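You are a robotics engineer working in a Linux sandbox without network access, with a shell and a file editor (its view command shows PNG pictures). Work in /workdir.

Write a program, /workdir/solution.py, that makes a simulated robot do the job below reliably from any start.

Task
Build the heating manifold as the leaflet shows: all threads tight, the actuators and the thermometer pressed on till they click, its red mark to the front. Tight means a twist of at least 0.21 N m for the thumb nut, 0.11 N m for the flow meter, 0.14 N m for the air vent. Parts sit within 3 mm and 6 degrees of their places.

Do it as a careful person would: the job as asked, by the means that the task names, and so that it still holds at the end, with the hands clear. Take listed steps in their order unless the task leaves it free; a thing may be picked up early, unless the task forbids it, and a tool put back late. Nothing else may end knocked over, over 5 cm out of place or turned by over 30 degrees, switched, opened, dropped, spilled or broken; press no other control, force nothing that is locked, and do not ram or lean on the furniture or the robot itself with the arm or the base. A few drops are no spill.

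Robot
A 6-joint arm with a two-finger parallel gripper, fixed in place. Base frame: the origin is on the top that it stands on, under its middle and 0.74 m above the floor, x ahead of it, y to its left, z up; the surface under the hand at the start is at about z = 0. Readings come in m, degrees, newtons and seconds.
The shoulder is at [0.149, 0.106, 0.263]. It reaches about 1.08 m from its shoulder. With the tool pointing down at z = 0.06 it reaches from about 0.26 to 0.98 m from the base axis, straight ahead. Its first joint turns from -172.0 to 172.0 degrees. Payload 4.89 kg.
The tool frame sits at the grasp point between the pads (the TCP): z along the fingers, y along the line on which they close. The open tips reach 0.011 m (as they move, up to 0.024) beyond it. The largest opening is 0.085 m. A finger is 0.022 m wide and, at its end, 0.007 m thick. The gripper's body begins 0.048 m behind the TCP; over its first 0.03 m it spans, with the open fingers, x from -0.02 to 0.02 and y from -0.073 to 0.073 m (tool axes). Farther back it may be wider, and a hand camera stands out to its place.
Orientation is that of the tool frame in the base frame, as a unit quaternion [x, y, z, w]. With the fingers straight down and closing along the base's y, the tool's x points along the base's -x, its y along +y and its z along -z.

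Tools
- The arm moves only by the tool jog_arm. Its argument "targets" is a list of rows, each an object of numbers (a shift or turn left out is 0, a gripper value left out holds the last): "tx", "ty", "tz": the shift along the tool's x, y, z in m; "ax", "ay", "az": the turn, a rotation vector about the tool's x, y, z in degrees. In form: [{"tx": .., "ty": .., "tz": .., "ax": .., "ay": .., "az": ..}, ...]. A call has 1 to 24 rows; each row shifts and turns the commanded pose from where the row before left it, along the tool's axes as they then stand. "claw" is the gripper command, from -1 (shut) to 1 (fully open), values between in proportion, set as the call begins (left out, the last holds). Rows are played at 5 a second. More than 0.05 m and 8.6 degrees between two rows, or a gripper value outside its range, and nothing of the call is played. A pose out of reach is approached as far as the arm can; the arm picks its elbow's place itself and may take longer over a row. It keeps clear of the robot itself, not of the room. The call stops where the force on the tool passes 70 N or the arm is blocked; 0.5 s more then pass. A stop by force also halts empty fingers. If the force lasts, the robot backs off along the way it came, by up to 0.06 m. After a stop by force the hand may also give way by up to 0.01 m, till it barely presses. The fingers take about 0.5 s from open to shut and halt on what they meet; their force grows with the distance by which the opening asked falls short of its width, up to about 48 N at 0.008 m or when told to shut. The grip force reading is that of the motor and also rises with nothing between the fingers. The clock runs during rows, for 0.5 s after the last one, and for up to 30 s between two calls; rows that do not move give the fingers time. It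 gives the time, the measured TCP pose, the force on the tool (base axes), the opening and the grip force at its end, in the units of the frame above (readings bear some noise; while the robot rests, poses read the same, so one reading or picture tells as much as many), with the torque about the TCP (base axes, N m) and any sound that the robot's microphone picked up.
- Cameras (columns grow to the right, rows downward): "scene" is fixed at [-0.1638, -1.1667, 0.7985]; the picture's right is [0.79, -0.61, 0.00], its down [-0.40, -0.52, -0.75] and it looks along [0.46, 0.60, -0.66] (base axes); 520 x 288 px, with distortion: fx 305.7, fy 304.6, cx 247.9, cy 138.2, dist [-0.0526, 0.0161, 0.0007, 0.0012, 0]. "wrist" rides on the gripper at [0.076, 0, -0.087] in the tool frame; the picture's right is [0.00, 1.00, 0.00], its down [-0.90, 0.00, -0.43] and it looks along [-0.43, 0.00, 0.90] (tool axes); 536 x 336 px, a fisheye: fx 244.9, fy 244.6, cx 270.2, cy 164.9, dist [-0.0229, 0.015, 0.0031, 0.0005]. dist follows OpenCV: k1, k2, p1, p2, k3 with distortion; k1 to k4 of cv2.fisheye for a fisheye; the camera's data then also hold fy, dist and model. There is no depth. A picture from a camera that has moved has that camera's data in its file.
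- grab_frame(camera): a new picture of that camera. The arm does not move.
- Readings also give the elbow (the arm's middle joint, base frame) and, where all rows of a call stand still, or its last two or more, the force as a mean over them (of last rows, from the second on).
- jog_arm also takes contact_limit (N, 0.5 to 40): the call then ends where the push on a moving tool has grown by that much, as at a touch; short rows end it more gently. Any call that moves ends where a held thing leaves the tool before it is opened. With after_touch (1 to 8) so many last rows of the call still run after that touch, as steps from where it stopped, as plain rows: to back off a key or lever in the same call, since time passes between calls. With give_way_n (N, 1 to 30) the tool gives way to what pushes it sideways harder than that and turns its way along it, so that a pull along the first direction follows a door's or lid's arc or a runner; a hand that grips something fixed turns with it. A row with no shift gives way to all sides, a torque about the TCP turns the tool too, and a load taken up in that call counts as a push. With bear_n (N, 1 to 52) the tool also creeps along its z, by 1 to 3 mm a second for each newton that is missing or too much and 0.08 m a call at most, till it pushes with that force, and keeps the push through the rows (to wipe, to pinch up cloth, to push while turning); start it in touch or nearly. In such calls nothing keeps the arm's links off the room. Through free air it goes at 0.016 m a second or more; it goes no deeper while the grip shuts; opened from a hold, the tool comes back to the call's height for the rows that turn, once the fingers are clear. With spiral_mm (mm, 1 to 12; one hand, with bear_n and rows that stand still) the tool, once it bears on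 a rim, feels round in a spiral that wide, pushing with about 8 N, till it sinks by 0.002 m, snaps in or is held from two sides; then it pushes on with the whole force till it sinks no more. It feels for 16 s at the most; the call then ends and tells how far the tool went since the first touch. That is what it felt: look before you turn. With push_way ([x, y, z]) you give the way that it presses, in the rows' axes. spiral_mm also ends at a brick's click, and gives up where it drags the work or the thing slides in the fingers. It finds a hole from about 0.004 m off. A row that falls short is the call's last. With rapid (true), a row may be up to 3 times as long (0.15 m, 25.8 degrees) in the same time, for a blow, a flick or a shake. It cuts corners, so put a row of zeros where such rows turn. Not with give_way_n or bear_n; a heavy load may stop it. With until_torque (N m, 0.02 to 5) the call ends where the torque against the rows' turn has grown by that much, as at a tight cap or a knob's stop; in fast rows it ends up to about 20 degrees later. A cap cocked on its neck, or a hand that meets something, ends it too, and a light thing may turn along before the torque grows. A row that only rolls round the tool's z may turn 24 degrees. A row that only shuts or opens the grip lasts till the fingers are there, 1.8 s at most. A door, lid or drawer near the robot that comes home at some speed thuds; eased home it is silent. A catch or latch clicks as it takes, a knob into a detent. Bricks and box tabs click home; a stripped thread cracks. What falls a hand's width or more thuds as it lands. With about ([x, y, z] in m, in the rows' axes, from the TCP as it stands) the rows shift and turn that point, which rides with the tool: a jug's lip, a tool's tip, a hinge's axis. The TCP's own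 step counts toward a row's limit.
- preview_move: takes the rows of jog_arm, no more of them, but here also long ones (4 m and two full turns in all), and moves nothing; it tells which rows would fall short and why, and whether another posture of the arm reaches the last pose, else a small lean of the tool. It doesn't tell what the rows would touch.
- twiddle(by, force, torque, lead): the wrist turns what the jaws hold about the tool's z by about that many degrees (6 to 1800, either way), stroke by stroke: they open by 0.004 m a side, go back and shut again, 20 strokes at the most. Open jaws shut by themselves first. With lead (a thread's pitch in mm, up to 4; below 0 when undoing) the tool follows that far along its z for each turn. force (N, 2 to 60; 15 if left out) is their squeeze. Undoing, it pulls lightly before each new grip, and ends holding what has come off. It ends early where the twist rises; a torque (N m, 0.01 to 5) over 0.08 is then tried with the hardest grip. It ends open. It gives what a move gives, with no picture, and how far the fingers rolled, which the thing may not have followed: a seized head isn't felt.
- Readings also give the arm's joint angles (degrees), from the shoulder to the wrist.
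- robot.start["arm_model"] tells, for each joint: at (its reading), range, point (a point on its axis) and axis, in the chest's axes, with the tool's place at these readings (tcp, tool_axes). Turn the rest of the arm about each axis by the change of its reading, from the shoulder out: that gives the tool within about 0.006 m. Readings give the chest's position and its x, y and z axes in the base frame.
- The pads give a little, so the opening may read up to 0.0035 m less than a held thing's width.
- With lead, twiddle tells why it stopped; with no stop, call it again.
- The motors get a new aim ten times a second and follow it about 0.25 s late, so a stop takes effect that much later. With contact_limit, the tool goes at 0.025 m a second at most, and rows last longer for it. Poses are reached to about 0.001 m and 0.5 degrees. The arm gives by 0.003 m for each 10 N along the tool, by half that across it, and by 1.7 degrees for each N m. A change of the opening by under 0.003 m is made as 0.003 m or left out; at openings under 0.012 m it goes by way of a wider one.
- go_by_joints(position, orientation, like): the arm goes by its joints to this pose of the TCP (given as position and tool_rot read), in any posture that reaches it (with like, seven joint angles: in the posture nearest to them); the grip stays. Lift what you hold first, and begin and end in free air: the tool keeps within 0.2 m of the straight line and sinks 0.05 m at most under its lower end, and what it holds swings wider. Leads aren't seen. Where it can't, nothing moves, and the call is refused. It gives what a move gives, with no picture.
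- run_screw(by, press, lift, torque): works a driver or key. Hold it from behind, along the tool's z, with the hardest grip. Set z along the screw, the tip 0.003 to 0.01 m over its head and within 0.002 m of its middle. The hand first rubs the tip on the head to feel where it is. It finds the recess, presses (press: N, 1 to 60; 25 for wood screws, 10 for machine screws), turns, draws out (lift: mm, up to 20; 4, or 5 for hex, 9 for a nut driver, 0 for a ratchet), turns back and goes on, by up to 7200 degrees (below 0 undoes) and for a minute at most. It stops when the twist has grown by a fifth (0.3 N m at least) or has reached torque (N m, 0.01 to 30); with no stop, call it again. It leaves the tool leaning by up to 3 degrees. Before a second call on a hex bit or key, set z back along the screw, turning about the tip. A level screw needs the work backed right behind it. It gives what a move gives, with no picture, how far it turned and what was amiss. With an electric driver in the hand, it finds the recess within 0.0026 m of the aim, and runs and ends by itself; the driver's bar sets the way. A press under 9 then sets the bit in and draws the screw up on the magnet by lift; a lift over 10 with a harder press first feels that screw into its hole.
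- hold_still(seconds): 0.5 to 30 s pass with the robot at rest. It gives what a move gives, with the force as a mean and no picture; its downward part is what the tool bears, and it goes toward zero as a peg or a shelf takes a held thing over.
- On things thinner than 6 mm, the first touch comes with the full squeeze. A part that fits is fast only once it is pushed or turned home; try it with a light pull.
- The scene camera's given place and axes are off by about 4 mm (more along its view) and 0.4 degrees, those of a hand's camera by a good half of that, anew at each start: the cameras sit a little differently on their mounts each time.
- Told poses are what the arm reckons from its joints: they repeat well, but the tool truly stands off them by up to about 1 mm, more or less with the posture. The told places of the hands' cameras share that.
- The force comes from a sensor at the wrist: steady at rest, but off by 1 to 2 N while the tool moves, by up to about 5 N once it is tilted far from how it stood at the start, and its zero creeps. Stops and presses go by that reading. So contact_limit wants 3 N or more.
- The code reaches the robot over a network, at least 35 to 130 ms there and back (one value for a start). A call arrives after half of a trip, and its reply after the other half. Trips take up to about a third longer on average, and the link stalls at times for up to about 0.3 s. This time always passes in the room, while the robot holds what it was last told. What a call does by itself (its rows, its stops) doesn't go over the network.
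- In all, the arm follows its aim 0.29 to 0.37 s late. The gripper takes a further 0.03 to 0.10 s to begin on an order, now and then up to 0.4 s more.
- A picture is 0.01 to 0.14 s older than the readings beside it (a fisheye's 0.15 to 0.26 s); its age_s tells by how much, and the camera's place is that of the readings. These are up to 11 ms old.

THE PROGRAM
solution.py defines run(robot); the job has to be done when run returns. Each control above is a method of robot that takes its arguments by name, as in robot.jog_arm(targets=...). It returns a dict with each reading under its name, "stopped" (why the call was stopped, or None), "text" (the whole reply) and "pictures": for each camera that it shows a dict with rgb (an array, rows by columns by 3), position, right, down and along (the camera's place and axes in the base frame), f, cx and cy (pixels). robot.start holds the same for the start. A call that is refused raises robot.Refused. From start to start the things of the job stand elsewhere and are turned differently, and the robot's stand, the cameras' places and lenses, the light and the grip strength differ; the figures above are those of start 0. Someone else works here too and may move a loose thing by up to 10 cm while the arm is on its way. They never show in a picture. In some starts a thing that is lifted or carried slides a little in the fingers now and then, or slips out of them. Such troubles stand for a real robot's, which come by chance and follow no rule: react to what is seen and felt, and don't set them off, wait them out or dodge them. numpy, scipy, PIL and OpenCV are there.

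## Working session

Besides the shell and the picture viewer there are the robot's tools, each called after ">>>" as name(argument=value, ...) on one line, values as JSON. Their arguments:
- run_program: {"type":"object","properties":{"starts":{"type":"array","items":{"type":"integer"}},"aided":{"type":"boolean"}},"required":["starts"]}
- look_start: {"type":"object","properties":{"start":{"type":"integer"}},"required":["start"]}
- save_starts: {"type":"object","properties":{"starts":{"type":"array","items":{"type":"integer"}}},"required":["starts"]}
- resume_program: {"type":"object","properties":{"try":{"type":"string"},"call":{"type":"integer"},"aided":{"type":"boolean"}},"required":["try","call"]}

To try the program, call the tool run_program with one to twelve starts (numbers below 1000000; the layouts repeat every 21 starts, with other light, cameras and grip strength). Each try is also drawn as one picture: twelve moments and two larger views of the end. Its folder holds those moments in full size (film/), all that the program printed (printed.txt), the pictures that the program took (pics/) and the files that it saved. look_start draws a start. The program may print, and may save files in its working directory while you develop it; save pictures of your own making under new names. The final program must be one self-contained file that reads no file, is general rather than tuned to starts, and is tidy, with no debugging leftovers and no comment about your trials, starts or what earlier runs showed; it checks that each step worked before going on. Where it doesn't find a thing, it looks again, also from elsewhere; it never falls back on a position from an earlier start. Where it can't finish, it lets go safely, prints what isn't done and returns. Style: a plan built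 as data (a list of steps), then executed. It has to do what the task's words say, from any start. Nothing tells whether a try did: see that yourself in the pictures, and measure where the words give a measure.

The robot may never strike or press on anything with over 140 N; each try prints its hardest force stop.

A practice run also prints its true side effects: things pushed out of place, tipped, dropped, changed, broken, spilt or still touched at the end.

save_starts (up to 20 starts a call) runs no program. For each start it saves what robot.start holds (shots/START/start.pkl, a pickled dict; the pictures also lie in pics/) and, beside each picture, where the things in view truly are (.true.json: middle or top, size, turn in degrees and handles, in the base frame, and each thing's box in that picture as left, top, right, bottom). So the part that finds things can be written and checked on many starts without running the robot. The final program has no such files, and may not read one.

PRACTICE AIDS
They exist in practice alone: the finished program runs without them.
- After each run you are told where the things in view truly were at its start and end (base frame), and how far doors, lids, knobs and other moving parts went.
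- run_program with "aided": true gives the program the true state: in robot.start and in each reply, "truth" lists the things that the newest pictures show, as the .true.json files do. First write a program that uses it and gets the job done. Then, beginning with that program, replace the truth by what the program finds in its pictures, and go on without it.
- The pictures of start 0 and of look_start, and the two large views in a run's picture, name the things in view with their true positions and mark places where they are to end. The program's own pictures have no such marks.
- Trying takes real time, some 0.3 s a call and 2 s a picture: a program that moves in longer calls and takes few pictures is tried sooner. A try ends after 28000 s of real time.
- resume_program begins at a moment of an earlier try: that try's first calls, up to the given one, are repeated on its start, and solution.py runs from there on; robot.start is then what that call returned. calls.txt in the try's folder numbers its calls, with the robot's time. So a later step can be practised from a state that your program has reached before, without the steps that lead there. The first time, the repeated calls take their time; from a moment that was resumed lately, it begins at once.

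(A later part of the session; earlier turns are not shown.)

```bash
cd /workdir; cat src/35_bench.py
```

```text
# ---------------------------------------------------------------- what lies where

SURE, LIKELY = 0.7, 0.55
ALL_FREE = (3, 3, 1.5, 6, 6, 6)


class Thing:
    """A part at the pose T. score tells how well the pictures bore that out."""

    def __init__(self, kind, T, score=1.0):
        self.kind, self.T, self.score = kind, T, score
        self.seated = self.fitted = False

    @property
    def middle(self):
        return apply(self.T, self.kind.middle)

    @property
    def tilt(self):
        return angle_between(self.T[:3, 2], Z)


def leeway(kind):
    """The bars mirror what is around them, which lowers their scores."""
    return 0.08 * (kind in BARS)


def both_ways(kind, places):
    return places + [place @ flat(0, 0, 0, 180) for place in places if kind.symmetry == 360]


def examine(method, views, kind, place, others):
    """The score and pose that a method of Bench finds for a part near place."""
    sighting = Sighting(views, kind, place @ pose(-kind.middle), others)
    return method(sighting, place) if sighting.views else (0.0, place)


def find_plate(views):
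    """The bare plate's pose on the table, or None."""
    chart = Chart(views, [unexplained(view, ROBOT_STAND) for view in views], np.eye(4), ((-300, 1100), (-1100, 1100)), 25, 8)
    best = (0.43, None)
    for place in chart.best(chart.shapes(PLATE), 5, 80, 80):
        place = shifted(place, -Z * chart.height)
        sighting = Sighting(views, PLATE, place, Crowd(ROBOT_STAND))
        for T in both_ways(PLATE, [sighting.sweep(place, 36)]):
            T = sighting.fit(T, (3, 3, 0, 0, 0, 2), (3, 2))
            best = max(best, (sighting.score_by_edges(T), T), key=lambda pair: pair[0])
    return best[1]


class Bench:
    """The kit, and the parts that have been found on and around it."""

    def __init__(self, kit):
        self.kit = kit
        self.plate, self.manifold = Thing(PLATE, kit), PLATE
        self.built, self.things, self.barred = [self.plate], [], []
        self.move_manifold(np.eye(4))

    def mark_fitted(self, thing):
        thing.fitted = True
        self.built.append(thing)
        self.manifold = Kind("manifold", self.manifold.solids + placed(thing.kind.solids, inverse(self.plate.T) @ thing.T), GREY, None, 360)
        self.move_manifold(np.eye(4))

    def move_manifold(self, change):
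        change = flat(change[0, 3], change[1, 3], 0, heading(change[:3, 0]))
        for thing in self.built:
            thing.T = change @ thing.T
        self.supports = Crowd(placed([BOARD, RACK] + CRADLES, self.kit) + placed(self.manifold.solids, self.plate.T))

    def track_manifold(self, view, host, held):
        """Corrects the manifold's pose, by all that shows of it and then by one part of it. Tells whether it showed well."""
        def sighting(kind, T, without):
            return Sighting([view], kind, T, Crowd(self.crowd(without + [held], floor=False).solids + placed(held.kind.solids, held.T)))

        whole = sighting(self.manifold, self.plate.T, self.built)
        starts = whole.likeliest(self.plate.T, lattice((-6, 6), (-6, 6), (0, 0)), 2) + [self.plate.T]
        T = max((whole.fit(start, (1.5, 1.5, 0, 0, 0, 0.5), (3, 2)) for start in starts), key=whole.edge_match)
        self.move_manifold(T @ inverse(self.plate.T))
        self.move_manifold(sighting(host.kind, host.T, [host]).fit(host.T, (0.5, 0.5, 0, 0, 0, 0.1), (2,)) @ inverse(host.T))
        return whole.edge_match(T) > 0.4

    def relocate_manifold(self, views):
        """Looks for the manifold up to a hand's width from where it was."""
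        sighting = Sighting(views, self.manifold, self.plate.T, Crowd(ROBOT_STAND), most=1)
        T = sighting.sweep(self.plate.T, 105)
        if sighting.edge_match(T) > 0.45:
            self.move_manifold(T @ inverse(self.plate.T))

    def allows(self, T):
        """Whether the arm reaches a tool pose, and has not failed to get to one much like it."""
        return reachable(T) and not any(alike(shifted(T, Z * (B - T)[2, 3]), B, 20, 14) for B in self.barred)

    def crowd(self, without=(), floor=True):
        solids = ROBOT_STAND + placed([LEAFLET, RACK] + CRADLES + [TABLE, BOARD] * floor, self.kit)
        for thing in [self.plate] + self.things:
            if thing not in without:
                solids = solids + placed(thing.kind.solids, thing.T)
        return Crowd(solids)

    def loose(self, kind):
        """The parts of a kind that are still to be fitted: first those on the manifold, then the most upright."""
        things = [thing for thing in self.things if thing.kind is kind and not thing.fitted]
        return sorted(things, key=lambda thing: (not thing.seated, thing.middle[2] < 70, thing.tilt // 5))

    def missing(self, wanted):
        return Counter(wanted) - Counter(thing.kind for thing in self.things)

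    def ground(self, points):
        """The height of what lies under each point of a part."""
        return self.supports.tops(points, max(points[:, 2].mean() + 8, RACK.high[2] + 1))

    def free_spots(self, radius, crowd):
        """Frames over level places with room for a part and the hand, the best first."""
        spots = apply(self.kit, np.mgrid[-300:260:25, -500:510:25, 0:1].reshape(3, -1).T)
        heights = np.array([self.supports.tops(spots + turn(Z * a) @ X * (radius + 15), 30) for a in range(0, 360, 30)])
        spots[:, 2] = heights[0]
        room = np.minimum(crowd.room(spots + Z * 10) - radius, 70)
        costs = 0.1 * np.abs(np.linalg.norm((spots - SHOULDER)[:, :2], axis=1) - 480) + 0.08 * np.linalg.norm(spots - self.kit[:3, 3], axis=1) - room
        good = (np.ptp(heights, axis=0) == 0) & (room > 20)
        return [pose(spot + Z * 15) for spot in spots[good][np.argsort(costs[good])] if Posture(spot + Z * 30, -Z).strain == 0]

    def free_berths(self, crowd):
        """Frames over the empty cradles and the plate's empty slots, with x along them."""
        frames = [self.kit @ pose(berth + Z * 15) for berth in BERTHS] + [self.plate.T @ flat(x, 0, 70, 90) for x in (45, -45)]
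        return [frame for frame in frames if crowd.room(frame[None, :3, 3]) > 20]

    def in_cradle(self, T):
        """Whether a bar at T is upright and lies along one of the cradles."""
        T = inverse(self.kit) @ T
        return T[2, 2] > 0.99 and abs(T[0, 0]) > 0.98 and np.abs(BERTHS[:, 1] - T[1, 3]).min() < 27

    def resting(self, kind, T):
        """T, raised or lowered till the part stands on what is under it, in the rack or in its cradle."""
        x, y = apply(inverse(self.kit), T[:3, 3])[:2]
        if T[2, 2] > 0.99 and kind.in_rack and RACK.distance(np.array([x, y, 20])) < 0:
            return shifted(T, Z * (kind.in_rack - T[2, 3]))
        if kind in BARS and self.in_cradle(T):
            return shifted(T, Z * (CRADLE_TOP - T[2, 3]))
        points = apply(T, kind.skin)
        return shifted(T, Z * np.max(self.ground(points) - points[:, 2]))

    def _laid(self, sighting, R, point):
        """The part turned by R and resting with its middle on the line of sight through a point."""
        kind, eye = sighting.kind, sighting.views[0].eye
        for _ in range(2):
            T = self.resting(kind, pose(point - R @ kind.middle, R))
            point = eye + (point - eye) * (apply(T, kind.middle)[2] - eye[2]) / (point[2] - eye[2])
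        return pose(point - R @ kind.middle, R)

    def _oddness(self, kind, T, others):
        """How much speaks against a part resting at T, other than upright."""
        points, tilt = apply(T, kind.skin), angle_between(T[:3, 2], Z)
        if min(tilt, 180 - tilt) < (3 if kind.long else 12):
            return 0.15
        heights, out = points[:, 2] - self.ground(points), points - apply(T, kind.middle)
        feet = out[heights < heights.min() + 2] @ unit(T[:3, 2] * (1, 1, 0))
        propped = np.ptp(self.ground(points + 5 * unit(out))) > 0 or others.clearance(points, 3) < 3
        steady = propped or feet.min() < 3 and feet.max() > -3
        rolled_over = kind.long * abs(T[2, 1] * T[2, 2])
        return 0.012 * np.clip(abs(heights.min()) - 1.2, 0, 6) + 0.1 * (not steady) + 0.15 * rolled_over

    def upright(self, sighting, place, least=0.5):
        """The score and pose of a part that stands upright with its middle showing near place."""
        kind, R, spin = sighting.kind, place[:3, :3], 5 * sighting.kind.long
        match, T = sighting.align(self._laid(sighting, swing(R[:, 2], Z) @ R, place[:3, 3]), 16)
        if match < least:
            return 0.0, T
        T = sighting.fit(self.resting(kind, T), (6, 6, 0, 0, 0, spin), (5, 3))
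        T = sighting.settle(self.resting(kind, T), (3, 3, 0, 0, 0, spin), 9)
        T = sighting.fit(self.resting(kind, T), (3, 3, 0, 0, 0, spin), (2.5,))
        in_rack = kind.in_rack and abs(T[2, 3] - kind.in_rack) < 0.1
        return sighting.score(T) + (0.08 if in_rack else 0.02), T

    def any_way(self, sighting, place):
        """As upright, for a part that may also be tilted, turned as place is or, if it is small, lie any way up."""
        kind, (score, level) = sighting.kind, self.upright(sighting, place, 0.25)
        found, point = [(score, level)], place[:3, 3]
        if score <= 0.48 * kind.long:
            return score, level
        if not kind.long and not kind.reversible:
            T = sighting.align(self._laid(sighting, turn(Y * 180), point), 12)[1]
            T = sighting.fit(self.resting(kind, T), (5, 5, 0, 0, 0, 0), (5, 3, 2.5))
            found.append((sighting.score(T), T))
        if kind.long:
            turns = [level[:3, :3] @ turn(v * side) for v in (Y * 6, Y * 14, X * 15, X * 35) for side in (-1, 1)]
        else:
            turns = [turn(Z * a) @ turn(Y * tilt) for tilt in np.arange(22.5, 91 if kind.reversible else 160, 22.5)
                     for a in spread(0, 360, 30 / math.sin(math.radians(tilt)))]
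        point = (point + apply(level, kind.middle)) / 2
        rough = sorted((sighting.align(self._laid(sighting, R, point), 10) for R in turns), key=lambda pair: -pair[0])
        for T in [level, place @ pose(-kind.middle)] + [T for match, T in rough[:4 if kind.long else 6] if match > 0.45]:
            T = sighting.fit(T, ALL_FREE, (5, 3, 2))
            laid = sighting.likeliest(self._laid(sighting, T[:3, :3], apply(T, kind.middle)), lattice((-4, 4), (-4, 4), (0, 0)), 1)[0]
            for T in (sighting.fit(T, ALL_FREE, (3, 2)), sighting.fit(laid, (3, 3, 0.3, 6, 6, 6), (3, 2))):
                found.append((sighting.score(T) - self._oddness(kind, T, sighting.others), T))
        score, T = max(found, key=lambda pair: pair[0])
        return score, T @ pose(2 * kind.middle, turn(Y * 180)) if kind.reversible and T[2, 2] < 0 else T

    def cradled(self, sighting, place):
        """As upright, for a bar in a cradle."""
        score, T = self.upright(sighting, place, 0.25) if self.in_cradle(place) else (0.0, place)
        return score * self.in_cradle(T), T

    def tumbled(self, sighting, place):
        """As upright, for a bar that may lie on any of its sides, perhaps propped up.

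        The nearest view gives the line that it lies on, the others its height; then it is tried all ways round on that line."""
        kind, R, point = sighting.kind, turn(Z * heading(place[:3, 0])), place[:3, 3]
        nearest, axis = Sighting(sighting.views, kind, place, sighting.others, most=1), pose(Z * BAR_HEIGHT / 2)
        starts, beside = [place @ pose(-kind.middle)], lattice((-2, 2), (-16, 16), (0, 0)) * (20, 1.5, 0) @ R.T
        for roll in range(0, 180, 30):
            rests = (self._laid(sighting, R @ turn(Y * pitch) @ turn(X * roll), point) for pitch in range(-16, 17, 4))
            T = min(rests, key=lambda T: apply(T, kind.middle)[2])
            starts += [nearest.likeliest(nudged(T, np.r_[0, 0, 0, Z * yaw]), beside, 1)[0] for yaw in range(-12, 13, 2)]

        def slid(T, depth):
            shifts = lattice((-20, 20), (-depth, depth))[:, None] @ np.array([3 * T[:3, 0], 4 * unit(point - nearest.views[0].eye)])
            return sighting.fit(sighting.likeliest(T, shifts[:, 0], 1)[0], (3, 3, 3, 6, 6, 6), (6, 4, 2))

        T = max((slid(T, 9 * (len(sighting.views) > 1)) for T in sorted(starts, key=nearest.edge_match)[-6:]), key=sighting.edge_match)
        alikes = (T @ axis @ pose(R=turn(Z * yaw) @ turn(X * roll)) @ inverse(axis) for yaw in (0, 180) for roll in range(0, 360, 30))
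        T = max((slid(T, 0) for T in alikes), key=sighting.score_by_edges)
        return sighting.score_by_edges(T), T

    def sits(self, thing, places, views, enough):
        """Whether the views show a part at one of some places on the manifold. If so, it is noted there."""
        sighting = Sighting(views, thing.kind, places[0], self.crowd(without=[thing], floor=False))
        fits = [sighting.fit(T, (1.5, 1.5, 0, 0, 0, thing.kind.long), reaches) for T in places for reaches in ((4, 2.5), (7, 4, 2.5))]
        T = max(fits, key=sighting.score)
        thing.score = sighting.score(T)
        thing.seated = thing.score > enough - leeway(thing.kind)
        if thing.seated:
            thing.T = T
        return thing.seated

    def newcomer(self, kind, changes):
        """The point at which a view of changes shows something new of a part's colour, in a list that may be empty."""
        points = []
        for view in changes:
            _, most, _, pixel = cv2.minMaxLoc(cv2.GaussianBlur(view.paints[..., kind.paint] * view.usable, (0, 0), 8))
            rays = view.rays([pixel])
            depth = first_hit(self.crowd().solids, view.eye, rays)[0][0]
            points += [view.eye + depth * rays[0]] * bool(most > 0.25 and depth < 600)
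        return points

    def is_bare(self, thing, T, changes):
        """Whether a view of changes shows that nothing has come to where the part would be at T."""
        sighting = Sighting(changes, thing.kind, T, self.crowd(without=[thing], floor=False))
        return bool(sighting.views) and sighting.changed_share(T) < 0.2

    def refresh(self, thing, views):
        """Fits a loose part anew. False if the views don't show it there."""
        kind, others = thing.kind, self.crowd(without=[thing], floor=False)
        if thing.seated:
            there = self.sits(thing, [thing.T], views, LIKELY - 0.1)
        else:
            method = self.any_way if kind not in BARS else self.cradled if self.in_cradle(thing.T) else self.tumbled
            thing.score, T = examine(method, views, kind, thing.T @ pose(kind.middle), others)
            there = thing.score > (LIKELY - 0.1 - leeway(kind) if np.linalg.norm(apply(T, kind.middle) - thing.middle) < 4 else LIKELY)
            thing.T = T if there else thing.T
        if there and kind is THERMOMETER:
            thing.T = next((T for T in (toward_mark(view, thing.T) for view in views[::-1]) if T is not None), thing.T)
        return there

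    def search(self, views, wanted, extent=((-425, 357), (-605, 625))):
        """Adds the parts that the views show, up to the wanted number of each kind. Tells whether there were any."""
        small, found, known = [kind for kind in wanted if not kind.long], [], len(self.things)
        for kinds, method, enough, levels in ((BARS, self.cradled, LIKELY, (70,)), (BARS, self.tumbled, LIKELY, (70, 35)),
                                              ((STRAP,), self.any_way, LIKELY, (20,)),
                                              (small, self.upright, SURE, (8, 20, 45)), (small, self.any_way, LIKELY, (8, 20, 45))):
            missing = self.missing(wanted)
            kinds = [kind for kind in kinds if missing[kind]]
            if not kinds or not views:
                continue
            others, doubtful, found = self.crowd(floor=False), found, []
            weights = [unexplained(view, others.solids, view.looks_on(TABLE, self.kit)) for view in views]
            levels += (70, 95) * any(view.of_changes for view in views)
            charts = [Chart(views, weights, self.kit, extent, z, 4, crisp=not kinds[0].long) for z in dict.fromkeys(levels)]
            for kind in kinds:
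                if kind.long:
                    places = sum((chart.best(chart.shapes(kind), missing[kind] + 2, kind.radius) for chart in charts), [])
                    places = places if method == self.tumbled else both_ways(kind, places)
                else:
                    count = sum(missing[other] for other in kinds if other.paint == kind.paint) + (14 if method == self.upright else 7)
                    places = charts[0].best(np.vstack([chart.spots(kind.paint) for chart in charts]), count)
                places += [T @ pose(kind.middle) for score, T, other in doubtful
                           if other is kind and score > LIKELY - leeway(kind) and self._has_room(kind, T)][:missing[kind]]
                found += [examine(method, views, kind, place, others) + (kind,) for place in places]
            found.sort(key=lambda entry: -entry[0])
            for score, T, kind in found:
                if score > enough - leeway(kind) and self.missing(wanted)[kind] and self._has_room(kind, T):
                    self.things.append(Thing(kind, T, score))
        return len(self.things) > known

    def _has_room(self, kind, T):
        """Whether a part at T would be clear of those already known. A ring may hang over a fitted part."""
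        core = apply(T, kind.middle + 0.6 * (kind.skin - kind.middle))
        for thing in self.things:
            crowd = Crowd(placed(thing.kind.solids, thing.T))
            hangs = kind in RINGS and thing.fitted and thing.kind is not kind and crowd.clearance(apply(T, kind.skin), 0) > -3
            if not hangs and crowd.clearance(core, 1) < 0:
                return False
        return True
```

```bash
cd /workdir; cat src/40_arm.py src/50_planning.py
```

```text
# ---------------------------------------------------------------- the arm

SHOULDER = np.array([60.0, 0.0, 263.0])
SIDE_STEP, WRIST_STEP, HAND_LENGTH = 134.0, 100.0, 242.0
SPAN = (168.0, 806.0)
MAX_ROLL = 160.0
PATIENCE = 3600.0


class Posture:
    """How the arm stands when its TCP is at p and the fingers point along way."""

    def __init__(self, p, way):
        wrist = p - HAND_LENGTH * way - SHOULDER
        first = math.atan2(wrist[1], wrist[0]) - math.asin(min(1.0, SIDE_STEP / math.hypot(wrist[0], wrist[1])))
        out, left = np.array([math.cos(first), math.sin(first), 0]), np.array([-math.sin(first), math.cos(first), 0])
        step = unit(np.array([-way[2] * left[1], way[2] * left[0], way[0] * left[1] - way[1] * left[0]]))
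        joint = wrist - WRIST_STEP * step
        self.zero_roll = -step
        self.links = SHOULDER + np.array([wrist, (wrist + joint) / 2, joint, joint - left * SIDE_STEP / 2, joint - left * SIDE_STEP])
        from_pole, span = math.degrees(first) + 103 + 0.02 * max(0, wrist @ out - 300), math.hypot(joint @ out, joint[2])
        self.possible = from_pole > 0 and joint @ out > 60 and SPAN[0] < span < SPAN[1]
        self.strain = 3 * max(0, 8 - from_pole) + 0.3 * max(0, SPAN[0] + 25 - span, span + 25 - SPAN[1])


def roll_of(T):
    """The last joint's angle at a tool pose."""
    zero = Posture(T[:3, 3], T[:3, 2]).zero_roll
    return math.degrees(math.atan2(-zero @ T[:3, 1], zero @ T[:3, 0]))


def rolled(p, way, roll):
    """The tool pose at p that points along way with the last joint at roll."""
    x = turn(way * roll) @ Posture(p, way).zero_roll
    return pose(p, np.array([x, np.cross(way, x), way]).T)


def in_reach(T):
    return Posture(T[:3, 3], T[:3, 2]).possible


def strain(T):
    """A cost for poses near the arm's limits."""
    return Posture(T[:3, 3], T[:3, 2]).strain


def alike(A, B, distance, angle):
    return np.linalg.norm((A - B)[:3, 3]) < distance and np.linalg.norm(turn_of(A[:3, :3].T @ B[:3, :3])) < angle


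def reachable(T):
    return in_reach(T) and abs(roll_of(T)) <= MAX_ROLL


def glide(A, B, step=46.0, bend=8.0):
    """Poses from A to B on a straight line; the last joint turns the way that keeps it in its range."""
    first, last = roll_of(A), roll_of(B)
    tilt = turn_of(swing(A[:3, 2], B[:3, 2]))
    count = max(1, math.ceil(np.linalg.norm(B[:3, 3] - A[:3, 3]) / step))
    while True:
        poses = [rolled(A[:3, 3] + s * (B[:3, 3] - A[:3, 3]), turn(s * tilt) @ A[:3, 2], first + s * (last - first))
                 for s in np.linspace(0, 1, count + 1)]
        most = max(np.linalg.norm(turn_of(a[:3, :3].T @ b[:3, :3])) for a, b in zip(poses, poses[1:]))
        if most <= bend:
            return poses[1:]
        count = math.ceil(count * most / bend)


def rows_through(start, poses):
    steps = [inverse(a) @ b for a, b in zip([start] + poses, poses)]
    return [dict(zip(("tx", "ty", "tz", "ax", "ay", "az"), np.round(np.r_[step[:3, 3] / 1000, turn_of(step[:3, :3])], 7).tolist()))
            for step in steps]


class Setback(Exception):
    """Something did not go as planned; the step may be tried anew."""


class NoWay(Setback):
    """The arm can't get to a pose."""


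class Bumped(Setback):
    """The arm met something on its way."""


class Missed(Setback):
    """A part could not be taken."""


class Jammed(Setback):
    """A part does not go down onto its seat."""


class Loose(Setback):
    """A part on its seat could not be made fast."""


class OutOfTime(Exception):
    """The job has taken far longer than it should."""


class Arm:
    """The robot's controls in mm and degrees, with the commanded pose kept track of."""

    def __init__(self, robot):
        self.robot = robot
        self.mount, self.gains = np.eye(4), np.ones(3)
        self.sounds, self.deadline = "", robot.start["clock"] + PATIENCE
        self._note(robot.start)
        self.aim = self.T

    def _note(self, reply):
        self.reply = reply
        self.T = pose(np.array(reply["position"]) * 1000, Rotation.from_quat(reply["tool_rot"]).as_matrix())
        self.opening, self.squeeze = reply["opening"] * 1000, reply["grip_force"]
        self.force = np.array(reply.get("mean force", reply["force"]), float)
        self.sounds += str(reply.get("heard", ""))
        if reply["clock"] > self.deadline:
            self.deadline = math.inf
            raise OutOfTime("the time is up")
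        return reply

    def twiddle(self, **arguments):
        reply = self._note(self.robot.twiddle(**arguments))
        self.aim = self.T
        return reply

    def can_follow(self, poses):
        some = [poses[k] for k in np.unique(np.linspace(0, len(poses) - 1, 24).round().astype(int))]
        return "fall short" not in self.robot.preview_move(targets=rows_through(self.aim, some))["text"]

    def jog(self, poses, opening=None, **options):
        """Plays a row for each pose. Returns why it stopped early, or None."""
        if opening is not None:
            options["claw"] = float(np.clip(opening / 42.5 - 1, -1, 1))
        for first in range(0, len(poses), 24):
            some = poses[first:first + 24]
            reply = self._note(self.robot.jog_arm(targets=rows_through(self.aim, some), **options))
            stopped = reply["stopped"] or ("out of reach" if "out of reach" in reply["text"] else None)
            self.aim = self.T if stopped or "bear_n" in options else some[-1]
            if stopped and "left the tool" in stopped:
                raise Setback("it slipped out of the fingers")
            if stopped:
                return stopped

    def follow(self, poses, opening=None, rest=1):
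        stopped = self.jog(poses + [poses[-1]] * rest, opening)
        if stopped:
            raise Bumped("the arm " + stopped)

    def steer(self, T):
        """Goes to T from where the tool really stands."""
        self.aim = self.T
        self.follow(glide(self.aim, T, step=15))

    def withdraw(self, T):
        """Goes straight to T; after a push, that takes a second go."""
        self.follow(glide(self.aim, T, step=15))
        if np.linalg.norm((self.T - T)[:3, 3]) > 2:
            self.steer(T)

    def feel_to(self, T, step=2.5, limit=5):
        """Moves to T till there is a touch, and tells whether there was one."""
        return bool(self.jog(glide(self.aim, T, step, 3) + [T], contact_limit=limit))

    def back_off(self, by):
        """Rises at least that far from where the tool stands."""
        self.aim, goal = self.T, self.T[2, 3] + by
        for _ in range(3):
            if self.T[2, 3] < goal:
                self.follow([shifted(self.aim, Z * (goal + 0.4 - self.T[2, 3]))])

    def advance(self, goal, way, free, beyond=0.0, point=(0, 0, 0)):
        """Feels its way along a line to goal and beyond. Returns how far short of goal it ends.

        Up to free mm before goal, it pauses to steer a point of the tool onto its line."""
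        for left in free + np.array([6.5, 3.5, 1.5, 0]):
            self.aim = self.T
            touched = self.feel_to(shifted(goal, -way * left), 5)
            if touched or np.linalg.norm(np.cross(apply(goal, point) - apply(self.T, point), way)) < 0.35:
                break
        if not touched:
            self.feel_to(shifted(self.aim, way * ((goal - self.T)[:3, 3] @ way + beyond)))
        return (goal - self.T)[:3, 3] @ way

    def roll_to(self, roll):
        """Turns the last joint alone."""
        by = roll - roll_of(self.aim)
        self.follow([self.aim @ flat(0, 0, 0, by * s) for s in np.linspace(0, 1, math.ceil(abs(by) / 23.5) + 2)[1:]])

    def swing_to(self, angle):
        """Turns the first joint alone."""
        by = angle - self.reply["joint angles"][0]
        self.follow([flat(*SHOULDER, by * s) @ pose(-SHOULDER) @ self.aim for s in np.linspace(0, 1, math.ceil(abs(by) / 2.5) + 2)[1:]], rest=0)

    def press(self, force, **options):
        """Pushes straight down with a force."""
        return self.jog([self.aim] * 5, bear_n=force, push_way=(-self.aim[2, :3]).tolist(), **options)

    def feel_round(self, width):
        """Feels for a hole in a spiral, and tells whether the held part is in one."""
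        return "sank" in (self.press(10, spiral_mm=width) or "")

    def claw(self, opening):
        self.jog([self.aim] * 2, opening)

    def grips(self):
        return self.squeeze > 8

    def holds(self, width):
        return self.grips() and -4.5 < self.opening - width < 2.5

    def look(self):
        return View(self.robot.grab_frame(camera="wrist")["pictures"]["wrist"], self.mount, self.gains, self.T, self.opening)
# ---------------------------------------------------------------- planning moves and grasps

CAMERA, SIGHT = np.array([76.0, 0, -87]), unit(np.array([-0.36, 0, 0.93]))
STAND_OFF = 45.0
REGRASP = 60.0
Grip = namedtuple("Grip", "tool width lean cost")
Grasp = namedtuple("Grasp", "tool lifted opening grip use")


@functools.lru_cache(None)
def hand_points(opening):
    solids = hand_solids(opening)
    fingers = [solid for solid in solids if solid.high[2] > -30]
    return skin_of(fingers, 5), skin_of([solid for solid in solids if solid not in fingers], 14)


class Body:
    """The hand at some opening with the wrist behind it, and the points of what it holds."""

    def __init__(self, opening, load=None):
        self.fingers, self.rest = hand_points(round(opening))
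        self.load = load

    def lowest(self, T):
        return min(apply(T, points)[:, 2].min() for points in (self.fingers, self.rest, self.load) if points is not None)

    def clearance(self, T, crowd, enough):
        groups = [(apply(T, self.fingers), 0), (apply(T, self.rest), 2), (Posture(T[:3, 3], T[:3, 2]).links, 60)]
        for points, margin in groups + ([] if self.load is None else [(apply(T, self.load), 0)]):
            enough = crowd.clearance(points, enough + margin) - margin
        return enough


def raised(T, height):
    """T lifted to a height, and moved toward or away from the robot as far as its reach demands."""
    T = shifted(T, Z * max(0, height - T[2, 3]))
    out = unit((T[:3, 3] - SHOULDER) * (1, 1, 0))
    for by in sorted(range(-200, 101, 10), key=abs):
        if in_reach(shifted(T, out * by)):
            return shifted(T, out * by)
    return T


def routes(start, goal, body, crowd, hub, margin, headroom, pace):
    """Clear ways from start to goal, the lowest first: up, across and slowly down, if need be by way of the hub."""
    def clear(a, b, need):
        return all(in_reach(T) and body.clearance(T, crowd, need + 0.1) > need for T in glide(a, b, 18, 12)[::-1])

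    leaving, arriving = (min(body.clearance(T, crowd, margin + 1) - 1, margin) for T in (start, goal))
    if np.linalg.norm((goal - start)[:2, 3]) < 40 and clear(start, goal, min(leaving, arriving)):
        yield glide(start, goal, 22)
    least = max(T[2, 3] - body.lowest(T) for T in (start, goal)) + headroom
    for by_hub, height in itertools.product((False, True), least + np.array([0, 25, 50, 75, 100, 130, 170, 220])):
        tops = [raised(start, height), raised(goal, height)]
        if by_hub:
            tops.insert(1, rolled(hub + Z * height, -Z, (roll_of(start) + roll_of(goal)) / 2))
        if (all(body.clearance(T, crowd, margin + 0.1) > margin for T in tops) and all(clear(a, b, margin) for a, b in zip(tops, tops[1:]))
                and clear(start, tops[0], min(leaving, 2)) and clear(tops[-1], goal, min(arriving, 2))):
            corners = [start] + tops + [goal]
            legs = [glide(a, b, 22 if b is goal else pace) + [b] for a, b in zip(corners, corners[1:]) if not np.allclose(a, b, atol=0.01)]
            yield sum(legs, [])[:-1] or [goal]


def vantages(point, distance, bearing, plumb, crowd):
    """Clear tool poses that have the camera look at a point, best first.

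    bearing is the side the camera should be on, and plumb how much it matters that it looks straight down."""
    out, found = unit((point - SHOULDER) * (1, 1, 0)), []
    for lean, side, off in itertools.product((0, 15, -15, 30, -30, 45), (0, 25), range(-180, 180, 30)):
        R = swing(-Z, turn(np.cross(out, Z) * lean + out * side) @ -Z) @ turn(Z * (bearing + off)) @ np.diag([1.0, -1, -1])
        T = pose(point - R @ (CAMERA + distance * SIGHT), R)
        if reachable(T):
            found.append((abs(lean) + side + 0.4 * abs(off) + plumb * angle_between(R @ SIGHT, -Z), T))
    return (T for _, T in sorted(found, key=lambda pair: pair[0]) if Body(60).clearance(T, crowd, 21) > 20)


@functools.lru_cache(None)
def grips_of(kind):
    """The ways to hold a part: tool poses in its frame, leaning from its axis about the line that the fingers close on."""
    width, low, high = kind.hold
    grips = []
    for lean, rise, side in itertools.product((0, 6, 12, 20, 30, 40, 50, 60, 75, 90, 105, 120, 135, 150, 180), (0, 1.5, 3, 4.5, 5.5), (-1, 1)):
        sin, cos = math.sin(math.radians(lean)), math.cos(math.radians(lean))
        way, up = np.array([sin, 0, -cos]), np.array([cos, 0, sin])
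        from_corner = 11 if kind.long else np.clip(0.4 * (high - low) / max(sin, 0.01), 4, 11)
        unheld = rise + from_corner * sin
        if lean <= 60:
            tip = Z * (low + unheld) + (11 - from_corner) * up + X * 10 * sin * kind.long
        elif lean >= 120:
            tip = Z * (high - unheld) - (11 - from_corner) * up
        else:
            tip, unheld = Z * (low + high) / 2 + way * (6 - rise), 0
        if (lean <= 40 and high - low - rise >= 4 + 2 * sin) if kind.long else high - low - unheld >= 3:
            R = np.array([np.cross(side * Y, way), side * Y, way]).T
            x, y, z = ((kind.skin - tip) @ R).T
            widest = np.ptp(y[(np.abs(x) < 11) & (z < 0.5)])
            across = widest if widest > width + 2 else width  # the pads may meet a flange
            grips.append(Grip(pose(tip - way * tip_reach(across), R), across, lean, lean + 4 * rise + (15 if side > 0 and lean else 0)))
    if kind in BARS:
        upside_down = pose(Z * BAR_HEIGHT, turn(X * 180))
        grips += [grip._replace(tool=upside_down @ grip.tool, cost=grip.cost + 150) for grip in grips]
    if kind is STRAP:
        grips += [grip._replace(tool=shifted(grip.tool, X * off), cost=grip.cost + abs(off) / 2) for grip in grips for off in (-45, -28, -12, 12, 28, 45)]
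    if kind is not STRAP:  # lying down, it may be taken end to end; a bar from an outlet to the port over it
        for off, side, past in itertools.product((-25, 25) if kind.long else (0,), (-1, 1), (4, -2)):
            way, zs = Y if kind.long else X, kind.skin[np.abs(kind.skin[:, 0] - off) < 22, 2]
            tip = np.array([off, 0, (zs.min() + zs.max()) / 2]) + way * past
            tool = pose(tip - way * tip_reach(np.ptp(zs)), np.array([np.cross(side * Z, way), side * Z, way]).T)
            grips.append(Grip(tool, np.ptp(zs), 90, 125 - past))
    return grips


def spins(step):
    return [flat(0, 0, 0, angle) for angle in range(0, 360, step or 15)]


def plan_grasp(thing, bench, now, cost_of_use, instead_of=None, step=15):
    """The best way to take a part, or None; holds are tried step degrees apart around it.

    cost_of_use(grip) tells what it costs to go on with a hold (None: it can't be used)."""
    around = Crowd(bench.crowd(without=[thing, instead_of], floor=False).solids + placed([TABLE, BOARD], shifted(bench.kit, -Z)))
    everything = Crowd(around.solids + placed(thing.kind.solids, thing.T))
    options, uses, best = [], {}, (np.inf, None)
    for (k, grip), spin in itertools.product(enumerate(grips_of(thing.kind)), spins(180 if thing.kind.long else step)):
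        T = thing.T @ spin @ grip.tool
        if T[2, 2] < -0.45:
            key = len(options) if thing.kind.symmetry else k
            options.append((grip.cost + 0.4 * angle_between(T[:3, 2], -Z), T, grip._replace(tool=spin @ grip.tool), key))
    for cost, T, grip, key in sorted(options, key=lambda option: option[0]):
        if cost >= best[0]:
            break
        approach = [T @ pose(-Z * back) for back in (0, 12, 28, STAND_OFF)]
        if uses.get(key, 0) is None or not (reachable(T) and bench.allows(approach[-1])):
            continue
        cost += 0.02 * abs(roll_of(T) - roll_of(now)) + strain(T) + 8 * (not alike(approach[-1], now, 10, 20))
        room = Body(grip.width).clearance(T, around, 8) if cost < best[0] else 0
        for gap in (7, 4, 2.5) if room > 0.7 else ():
            space = min(Body(grip.width + 2 * gap).clearance(P, everything, 6) for P in approach)
            if space > 1.5:
                lifted = shifted(T, Z * 20)
                if not reachable(lifted) or Body(grip.width).clearance(lifted, around, 2) < 1.5:
                    lifted, cost = approach[-1], cost + 40
                if key not in uses:
                    uses[key] = cost_of_use(grip)
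                if uses[key] is not None:
                    total = cost + uses[key] + 3 * (7 - gap) + 4 * max(0, min(gap, 5) - space) + 40 * (gap < 4) + 60 * (room < 1.5)
                    best = min(best, (total, Grasp(T, lifted, grip.width + 2 * gap, grip, uses[key])), key=lambda pair: pair[0])
                break
    return best[1]


def plan_placing(thing, in_hand, width, places, lift, bench, roll):
    """The cost and the tool pose for bringing a held part straight down from lift to the best of some places, or (None, None)."""
    options, best, crowd = [], (np.inf, None), bench.crowd(without=[thing])
    for place in places:
        T = place @ inverse(in_hand)
        if T[2, 2] < -0.45 and bench.allows(T) and reachable(shifted(T, Z * lift)):
            options.append((0.03 * abs(roll_of(T) - roll) + strain(T), T))
    for cost, T in sorted(options, key=lambda option: option[0]):
        if cost >= best[0]:
            break
        space = 6
        for height in np.linspace(0, lift, math.ceil(lift / 15) + 1):
            if space > 1.5:
                space = Body(width + 8).clearance(shifted(T, Z * height), crowd, space)
        if space > 1.5:
            best = min(best, (cost + 3 * (6 - space), T), key=lambda pair: pair[0])
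    return best if best[1] is not None else (None, None)


def rests_for(kind, tool, width):
    """How a part may be put down with a hold, as pairs of a cost and its rotation, the best first."""
    way, rests = tool[:3, 2], []
    axis = X if kind.long else unit(np.cross(way, Z)) if abs(way[2]) < 0.99 else tool[:3, 1]
    for tilt in kind.rests:
        for R in (turn(axis * side * tilt) for side in (-1, 1)[:1 + bool(tilt)]):
            if (R @ way)[2] < -0.47 and Body(width + 8).lowest(pose(R=R) @ tool) > np.min(kind.skin @ R[2]) + (-10 if kind in BARS else 1.5):
                rests.append((REGRASP + tilt + 0.3 * angle_between(R @ way, -Z), R))
    return sorted(rests, key=lambda pair: pair[0])


def plan_resting(thing, in_hand, width, bench, now, cost_of_use):
    """Tool poses for putting a held part down where it can be taken with a better hold."""
    kind, others = thing.kind, bench.crowd(without=[thing], floor=False)
    spots = bench.free_berths(others) if kind in BARS else bench.free_spots(kind.radius, others)[:40:2]
    for (cost, R), (k, spot) in itertools.product(rests_for(kind, inverse(in_hand), width), enumerate(spots)):
        nearby = [[spot @ spin @ pose(Y * off - R @ kind.middle, R) for off in (0, -5, 5, -10, 10)] for spin in spins(180 if kind in BARS else 30)]
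        places = [min((bench.resting(kind, T) for T in some), key=lambda T: round(T[2, 3])) for some in nearby]
        T = plan_placing(thing, in_hand, width, places, 30, bench, wrap(roll_of(now) + 100 * k))[1]
        if T is None or strain(T):
            continue
        if R[2, 2] < 0.1:
            grasp = plan_grasp(Thing(kind, T @ in_hand), bench, T, cost_of_use, thing)
            if grasp is None or grasp.use >= REGRASP + 90:
                continue
        yield T
```

```bash
cd /workdir; cat src/60_job.py
```

```text
# ---------------------------------------------------------------- the job

LOOKOUTS = ((450, -300, 480), (300, -550, 480), (550, 50, 480), (400, 350, 480))
SURVEYS = ((90, ((0, 420), (0, 220), (-150, -20), (-150, -300), (70, -300))),
           (180, ((100, -450), (-200, -450), (-280, -150), (0, -120), (-250, 250), (100, 400))))
HOVER = 18.0
ATTEMPTS = 10


class Job:
    def __init__(self, robot):
        self.arm, self.bench = Arm(robot), None
        self.held, self.in_hand, self.width = None, None, None
        self.setbacks, self.before = Counter(), []

    # ---- getting about and looking around

    def travel(self, goal, opening=None):
        arm, bench = self.arm, self.bench
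        body = Body(max(arm.opening, opening or 0), apply(self.in_hand, self.held.kind.skin[::3]) if self.held else None)
        crowd, headroom = bench.crowd(without=[self.held]), 70 + 60 * self.setbacks[Bumped]
        ways = (itertools.islice(routes(arm.aim, goal, body, crowd, apply(bench.kit, -40 * X), margin, headroom, 30 if self.held else 46), 0, 12, 3)
                for margin in (15, 5))
        try:
            for poses in itertools.chain.from_iterable(ways):
                if arm.can_follow(poses):
                    return arm.follow(poses, opening)
            raise NoWay("there is no clear way")
        except (NoWay, Bumped):
            bench.barred.append(goal)
            raise

    def look_at(self, point, distance, bearing, plumb=1):
        """A view of a point in a list, which is empty if the camera can't get there."""
        for T in itertools.islice(vantages(point, distance, bearing, plumb, self.bench.crowd(without=[self.held])), 4):
            with contextlib.suppress(NoWay):
                self.travel(T, None if self.held else 0)
                return [self.arm.look()]
        return []

    def look_around(self, point, distance):
        bearing = heading(self.arm.aim[:3, 0])
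        return self.look_at(point, distance, bearing) + self.look_at(point, distance, bearing + 100)

    def find_kit(self):
        """Finds the plate from high up and measures it from close by. Returns the close views."""
        arm = self.arm
        arm.swing_to(max(arm.reply["joint angles"][0], -80))
        arm.follow(glide(arm.aim, raised(arm.aim, 400)), opening=0, rest=0)
        for lookout in LOOKOUTS:
            arm.follow(glide(arm.aim, rolled(np.array(lookout, float), -Z, 0)))
            rough = find_plate([arm.look()])
            if rough is None or not in_reach(rolled(apply(rough, Z * 340), -Z, 0)):
                continue
            arm.follow(glide(arm.aim, rolled(apply(rough, Z * 340), -Z, -45)))
            kit = find_plate([arm.look()])
            if kit is not None and np.linalg.norm(kit[:3, 3] - rough[:3, 3]) < 40:
                break
        else:
            raise Setback("the base plate is nowhere to be seen")
        arm.follow(glide(arm.aim, rolled(apply(kit, Z * 150), -Z, -135)))
        views = [arm.look()]
        for roll in (-45, 45, 135):
            arm.roll_to(roll)
            views.append(arm.look())
        sighting = Sighting(views, PLATE, kit, Crowd(ROBOT_STAND), most=4)
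        kit = max((sighting.fit(T, (8, 8, 0, 0, 0, 3), (10, 6, 3)) for T in both_ways(PLATE, [kit])), key=sighting.score)
        kit, arm.mount = calibrate(views, kit)
        arm.gains, self.bench = white_balance(views, kit), Bench(kit)
        for view in views:
            view.rebalance(arm.gains)
        return views

    def overview(self):
        return self.look_at(self.bench.plate.middle, 290, heading(self.bench.kit[:3, 0]), plumb=3)

    def changes(self):
        """The overview taken again, showing only what has changed since the last step was done."""
        for old in self.before:
            with contextlib.suppress(NoWay):
                self.travel(old.tool, 0)
                self.arm.steer(old.tool)
                return [self.arm.look().without(old, 280)]
        return []

    def find_manifold(self):
        self.bench.relocate_manifold(self.look_at(self.bench.plate.middle, 330, heading(self.arm.aim[:3, 0])))

    def survey(self, wanted, views=()):
        """Looks over the table, and again from elsewhere, till the wanted parts are known."""
        bench = self.bench
        for bearing, spots in SURVEYS:
            bench.things = [thing for thing in bench.things if thing.seated or thing.kind not in wanted or thing.score > SURE]
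            views = list(views) + sum((self.look_at(apply(bench.kit, (x, y, 20)), 330, heading(bench.kit[:3, 0]) + bearing) for x, y in spots), [])
            bench.search(views, wanted)
            if not bench.missing(wanted):
                return

    def find_again(self, step, thing, point):
        """Looks for a part where something has changed, around a point and on its seat. If it doesn't show, it counts as missing."""
        bench, stations, changes = self.bench, self.stations(step), self.changes()

        def on_seat():
            there = not bench.is_bare(thing, stations[0], changes) and bench.sits(thing, stations, views, LIKELY)
            bench.things += [thing] * there
            return there

        def around():
            x, y = apply(inverse(bench.kit), spot)[:2]
            return bench.search(changes + views, {thing.kind: PARTS[thing.kind]}, ((x - 200, x + 200), (y - 200, y + 200)))

        first, second = (on_seat, around) if thing.seated else (around, on_seat)
        bench.things.remove(thing)
        for spot in bench.newcomer(thing.kind, changes) + [point]:
            views = self.look_around(spot, 200 + 90 * (thing.kind.long or spot is point))
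            if first() or second():
                return

    # ---- taking and putting

    def placing(self, step, thing, in_hand, width, roll):
        """The cost and the tool pose for bringing a part to its halt with a given hold, or (None, None)."""
        if angle_between(in_hand[:3, 2], -Z) > step.kind.most_lean + (3 if self.held else 0):
            return None, None
        places = [shifted(self.seat(step), Z * step.halt) @ spin for spin in spins(step.kind.symmetry)]
        return plan_placing(thing, in_hand, width, places, step.entry - step.halt + HOVER, self.bench, -60 if isinstance(step.finish, Screw) else roll)

    def cost_of_use(self, step, thing, grip):
        """What it takes to go on with a hold: setting the part in place, or else putting it down to take it anew."""
        cost = self.placing(step, thing, inverse(grip.tool), grip.width, 0)[0]
        return cost if cost is not None else next((cost for cost, _ in rests_for(thing.kind, grip.tool, grip.width)), None)

    def best_grasp(self, step, thing):
        plan = functools.partial(plan_grasp, thing, self.bench, self.arm.aim, functools.partial(self.cost_of_use, step, thing))
        return plan() or plan(step=4)

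    def approach(self, step, thing):
        """Brings the open hand before a part and makes sure of how that lies. Returns the grasp, or None if there is none."""
        arm, bench, views = self.arm, self.bench, []
        for _ in range(8):
            grasp = self.best_grasp(step, thing)
            before = grasp and grasp.tool @ pose(-Z * STAND_OFF)
            if len(views) < 2 and (grasp is None or views and thing.tilt > 4):
                views += self.look_at(thing.middle, 175, heading(arm.aim[:3, 0]) + 100 * len(views))
            elif grasp is None:
                return None
            elif views and alike(arm.aim, before, 10, 20):
                if not alike(arm.aim, before, 2, 2) or abs(arm.opening - grasp.opening) > 2:
                    arm.follow(glide(arm.aim, before), grasp.opening)
                return grasp
            else:
                with contextlib.suppress(NoWay):
                    self.travel(before, grasp.opening)
                    views.append(arm.look())
            if views and not bench.refresh(thing, views):
                views = self.look_around(thing.middle, 260)
                if not bench.refresh(thing, views):
                    self.find_again(step, thing, thing.middle)
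                    raise Setback("it isn't where it was")
        return None

    def take(self, thing, grasp):
        arm, self.width = self.arm, grasp.grip.width
        tips = apply(grasp.tool, Body(self.width).fingers)
        low = np.min(tips[:, 2] - self.bench.supports.tops(tips, tips[:, 2].min() + 2)) < 4
        short = arm.advance(grasp.tool, grasp.tool[:3, 2], 8, 3 * low)
        if short < 3:
            if low or short > 1:  # the tips reach farther as they close
                arm.back_off(1)
            arm.claw(self.width - thing.kind.squeeze)
        else:
            self.bench.barred.append(grasp.tool @ pose(-Z * STAND_OFF))
        if not arm.holds(self.width):
            arm.claw(grasp.opening)
            arm.withdraw(grasp.tool @ pose(-Z * STAND_OFF))
            raise Missed("the fingers missed it")
        self.held, self.in_hand = thing, pose((inverse(arm.T) @ grasp.tool)[:3, 3] * (1, 0, 1)) @ inverse(grasp.grip.tool)
        lift = (grasp.lifted - grasp.tool)[:3, 3]
        if thing.seated and arm.feel_to(shifted(arm.aim, lift), limit=12):
            self.let_go(30)
            raise Setback("it is stuck on its seat")
        elif not thing.seated:
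            arm.follow([shifted(arm.aim, lift * share) for share in (0.2, 0.5, 1)], rest=0)
        thing.seated = False
        self.check_grip()

    def fetch(self, step):
        for thing in self.bench.loose(step.kind):
            grasp = self.approach(step, thing)
            if grasp is not None:
                return self.take(thing, grasp)
        self.bench.barred.clear()
        raise Missed("there is none that the hand can get at")

    def let_go(self, lift):
        """Opens the fingers and draws them up along the faces that they held."""
        here = self.arm.T
        self.held.T, self.held = here @ self.in_hand, None
        self.arm.claw(self.width + 8)
        self.arm.withdraw(shifted(here, lift * unit(Z - here[2, 1] * here[:3, 1])))

    def put_down(self, step):
        """Puts the held part on a free place, as upright as may be."""
        thing = self.held
        places = plan_resting(thing, self.in_hand, self.width, self.bench, self.arm.aim, functools.partial(self.cost_of_use, step, thing))
        for T in itertools.islice(places, 4):
            with contextlib.suppress(NoWay):
                self.travel(shifted(T, Z * 20))
                self.check_grip()
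                self.arm.feel_to(shifted(T, -Z * 12))
                self.let_go(30)
                if thing.tilt < 75 and 0 in thing.kind.rests and thing.kind not in BARS:
                    thing.T = self.bench.resting(thing.kind, pose(thing.T[:3, 3], swing(thing.T[:3, 2], Z) @ thing.T[:3, :3]))
                return
        raise Setback("there is no place to put it down")

    def check_grip(self):
        if not self.arm.grips():
            raise Setback("it slipped in the fingers")
        self.width = self.width if self.arm.holds(self.width) else self.arm.opening + 0.5

    def check_hold(self, view):
        """Corrects the part's pose in the hand from a picture."""
        self.check_grip()
        kind = self.held.kind
        T = fit_held(view, kind, view.tool @ self.in_hand, tip_reach(self.width))
        T = toward_mark(view, T) if kind is THERMOMETER else T
        if T is None:
            raise Jammed("its mark doesn't show")
        self.held.T, self.in_hand = T, inverse(view.tool) @ T

    def insert(self, step):
        """Brings the held part over its seat and down to its halt. False if that can't be done with this hold."""
        arm, depth = self.arm, step.entry - step.halt
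        for looks in range(4):
            goal = self.placing(step, self.held, self.in_hand, self.width, roll_of(arm.aim))[1]
            if goal is None:
                return False
            hover = shifted(goal, Z * (depth + HOVER))
            if looks and alike(arm.aim, hover, 3, 5):
                break
            self.travel(hover)
            view = arm.look()
            self.check_hold(view)
            if not self.bench.track_manifold(view, self.host(step), self.held) and not looks:
                self.find_manifold()
        short, entered = arm.advance(goal, -Z, depth + 3.5, 4, self.in_hand[:3, 3]), True
        if depth < 3:  # its height doesn't tell whether it is in the hole or on the rim
            entered = arm.feel_round(4)
        elif short > 3.5:
            arm.feel_round(3)
            arm.feel_to(shifted(arm.aim, Z * (goal[2, 3] - 4 - arm.aim[2, 3])))
        self.check_grip()
        if not entered or arm.T[2, 3] - goal[2, 3] > 3.5:
            above = shifted(arm.T, Z * (hover[2, 3] - arm.T[2, 3]))
            if entered or not arm.feel_to(above, limit=20):  # a thread that has caught holds it back
                arm.withdraw(above)
                raise Jammed("it doesn't go in")
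        self.held.T, self.held.seated = goal @ self.in_hand, True
        return True

    # ---- making fast

    def reach_down(self, point, opening, roll):
        """Comes straight down till the finger tips are at a point. Returns how far above it a touch stopped them."""
        goal = rolled(point + Z * tip_reach(opening), -Z, roll)
        self.travel(shifted(goal, Z * 35), opening)
        return self.arm.advance(goal, -Z, 14)

    def screw(self, step, thing):
        arm, (width, low, _) = self.arm, thing.kind.hold
        if self.held:
            tips = apply(inverse(self.in_hand), Z * tip_reach(self.width))
            if angle_between(self.in_hand[:3, 2], -Z) > 4 or np.linalg.norm(tips[:2]) > 2 or tips[2] > low + 3:
                self.let_go(35)
        risen = np.clip((thing.T - self.seat(step))[2, 3], 0, step.halt)
        if not self.held and self.reach_down(apply(self.seat(step), Z * (risen + low + 1)), width + 10, -60) > 3:
            arm.withdraw(shifted(arm.T, Z * 35))
            raise Loose("the fingers met something")
        self.held = None
        for _ in range(math.ceil(step.halt / step.finish.lead / 2.5) + 1):
            text = arm.twiddle(by=900, force=15, torque=step.finish.torque, lead=step.finish.lead)["text"]
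            if "stopped" in text:
                break
        arm.claw(width + 10)
        arm.withdraw(shifted(arm.T, Z * 50))
        if "rose to the torque" not in text:
            raise Loose("it doesn't come tight")

    def press(self, step, thing):
        arm = self.arm
        if self.held:
            arm.press(20)
            self.let_go(45)
        if "snap" not in arm.sounds:
            self.reach_down(apply(self.seat(step), Z * thing.kind.skin[:, 2].max()), 0, roll_of(arm.aim))
            above = shifted(arm.T, Z * 35)
            for force in step.finish.forces:
                if "snap" not in arm.sounds:
                    arm.press(force)
            arm.withdraw(above)
        if "snap" not in arm.sounds:
            raise Loose("it doesn't click")

    def confirm(self, step, thing):
        """Makes sure by eye that a part is on its seat."""
        home = min((self.seat(step) @ spin for spin in spins(step.kind.symmetry)), key=lambda T: -T[:3, 0] @ thing.T[:3, 0])
        bench, point = self.bench, home[:3, 3]
        there = bench.sits(thing, [home], [self.arm.look()], LIKELY - 0.05) or bench.sits(thing, [home], self.look_around(point, 220), LIKELY - 0.1)
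        changes = self.changes()
        if not there or bench.is_bare(thing, home, changes):
            thing.seated = True
            raise Loose("it isn't on its seat")
        thing.T, self.before = thing.T if step.kind.long else home, changes
        bench.mark_fitted(thing)

    # ---- the steps

    def host(self, step):
        return next(thing for thing in self.bench.built if thing.kind is step.host)

    def seat(self, step):
        return self.host(step).T @ step.seat

    def stations(self, step):
        """Poses of a part on its way from its halt to its seat."""
        return [shifted(self.seat(step), Z * height) for height in np.linspace(step.halt, 0, math.ceil(step.halt / 3) + 1)]

    def attempt(self, step):
        """One go at a step. False if the part had to be put down first."""
        if not self.held and not self.bench.loose(step.kind):
            self.survey({step.kind: PARTS[step.kind]})
        thing = self.held or next(iter(self.bench.loose(step.kind)), None)
        if thing is None:
            raise Missed("it is nowhere to be seen")
        if not thing.seated or self.due(Loose) or step.kind is THERMOMETER and not self.setbacks[Loose]:
            if not self.held:
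                self.fetch(step)
            thing = self.held
            if self.due(Jammed) or not self.insert(step):
                self.put_down(step)
                return False
        if isinstance(step.finish, Screw):
            self.screw(step, thing)
        elif isinstance(step.finish, Press):
            self.press(step, thing)
        elif self.held:
            self.let_go(step.entry + HOVER + 10)
        self.confirm(step, thing)
        return True

    def due(self, trouble):
        """Whether a trouble has come twice since it was last seen to, so that another way is called for."""
        twice = self.setbacks[trouble] >= 2
        if twice:
            del self.setbacks[trouble]
        return twice

    def recover(self, step, setback):
        """Takes stock after a setback."""
        arm, bench = self.arm, self.bench
        if isinstance(setback, Bumped):
            arm.feel_to(shifted(arm.aim, Z * 50), step=5, limit=15)
            self.find_manifold()
        if self.held:
            arm.follow([arm.aim] * 3)
            if arm.grips():
                return self.check_grip()
            thing, self.held = self.held, None
            point = apply(arm.T @ self.in_hand, thing.kind.middle) * (1, 1, 0)
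            arm.claw(self.width + 6)
            arm.withdraw(shifted(arm.T, Z * 25))
            self.find_again(step, thing, point)
        elif self.due(Missed):
            bench.things = [thing for thing in bench.things if thing.fitted or thing.seated]
            self.survey(PARTS)
        for thing in bench.loose(step.kind):
            if thing.seated and self.setbacks[Loose]:
                self.find_again(step, thing, thing.middle)

    def do(self, step):
        """Tries a step till it is done."""
        self.setbacks.clear()
        self.arm.sounds, self.bench.barred, upset = "", [], None
        for _ in range(ATTEMPTS):
            try:
                if upset:
                    self.recover(step, upset)
                upset, self.before = None, self.before or self.overview()
                if self.attempt(step):
                    return
            except Setback as setback:
                print(f"{step.kind.name}: {setback}")
                self.setbacks[type(setback)] += 1
                upset = setback
            if self.setbacks[Bumped] > 2:
                break
        raise Setback(f"the {step.kind.name} could not be fitted")

    def stand_clear(self, step):
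        """Sets down what is held and lifts the hand away."""
        arm = self.arm
        with contextlib.suppress(Setback):
            if self.held:
                self.put_down(step)
        with contextlib.suppress(Setback):
            if self.held:
                arm.feel_to(shifted(arm.aim, -Z * arm.aim[2, 3]), step=5)
                self.let_go(30)
        with contextlib.suppress(Setback):
            arm.follow(glide(arm.aim, shifted(arm.aim, Z * 40)))
            arm.follow(glide(arm.aim, raised(arm.aim, 260)))


def run(robot):
    job, left = Job(robot), list(PLAN)
    try:
        job.survey(PARTS, job.find_kit())
        while left:
            job.do(left[0])
            left.pop(0)
    except (Setback, OutOfTime, robot.Refused) as trouble:
        print(f"Stopped: {trouble}. Not fitted:", ", ".join(step.kind.name for step in left))
    job.stand_clear(left[0] if left else None)
```

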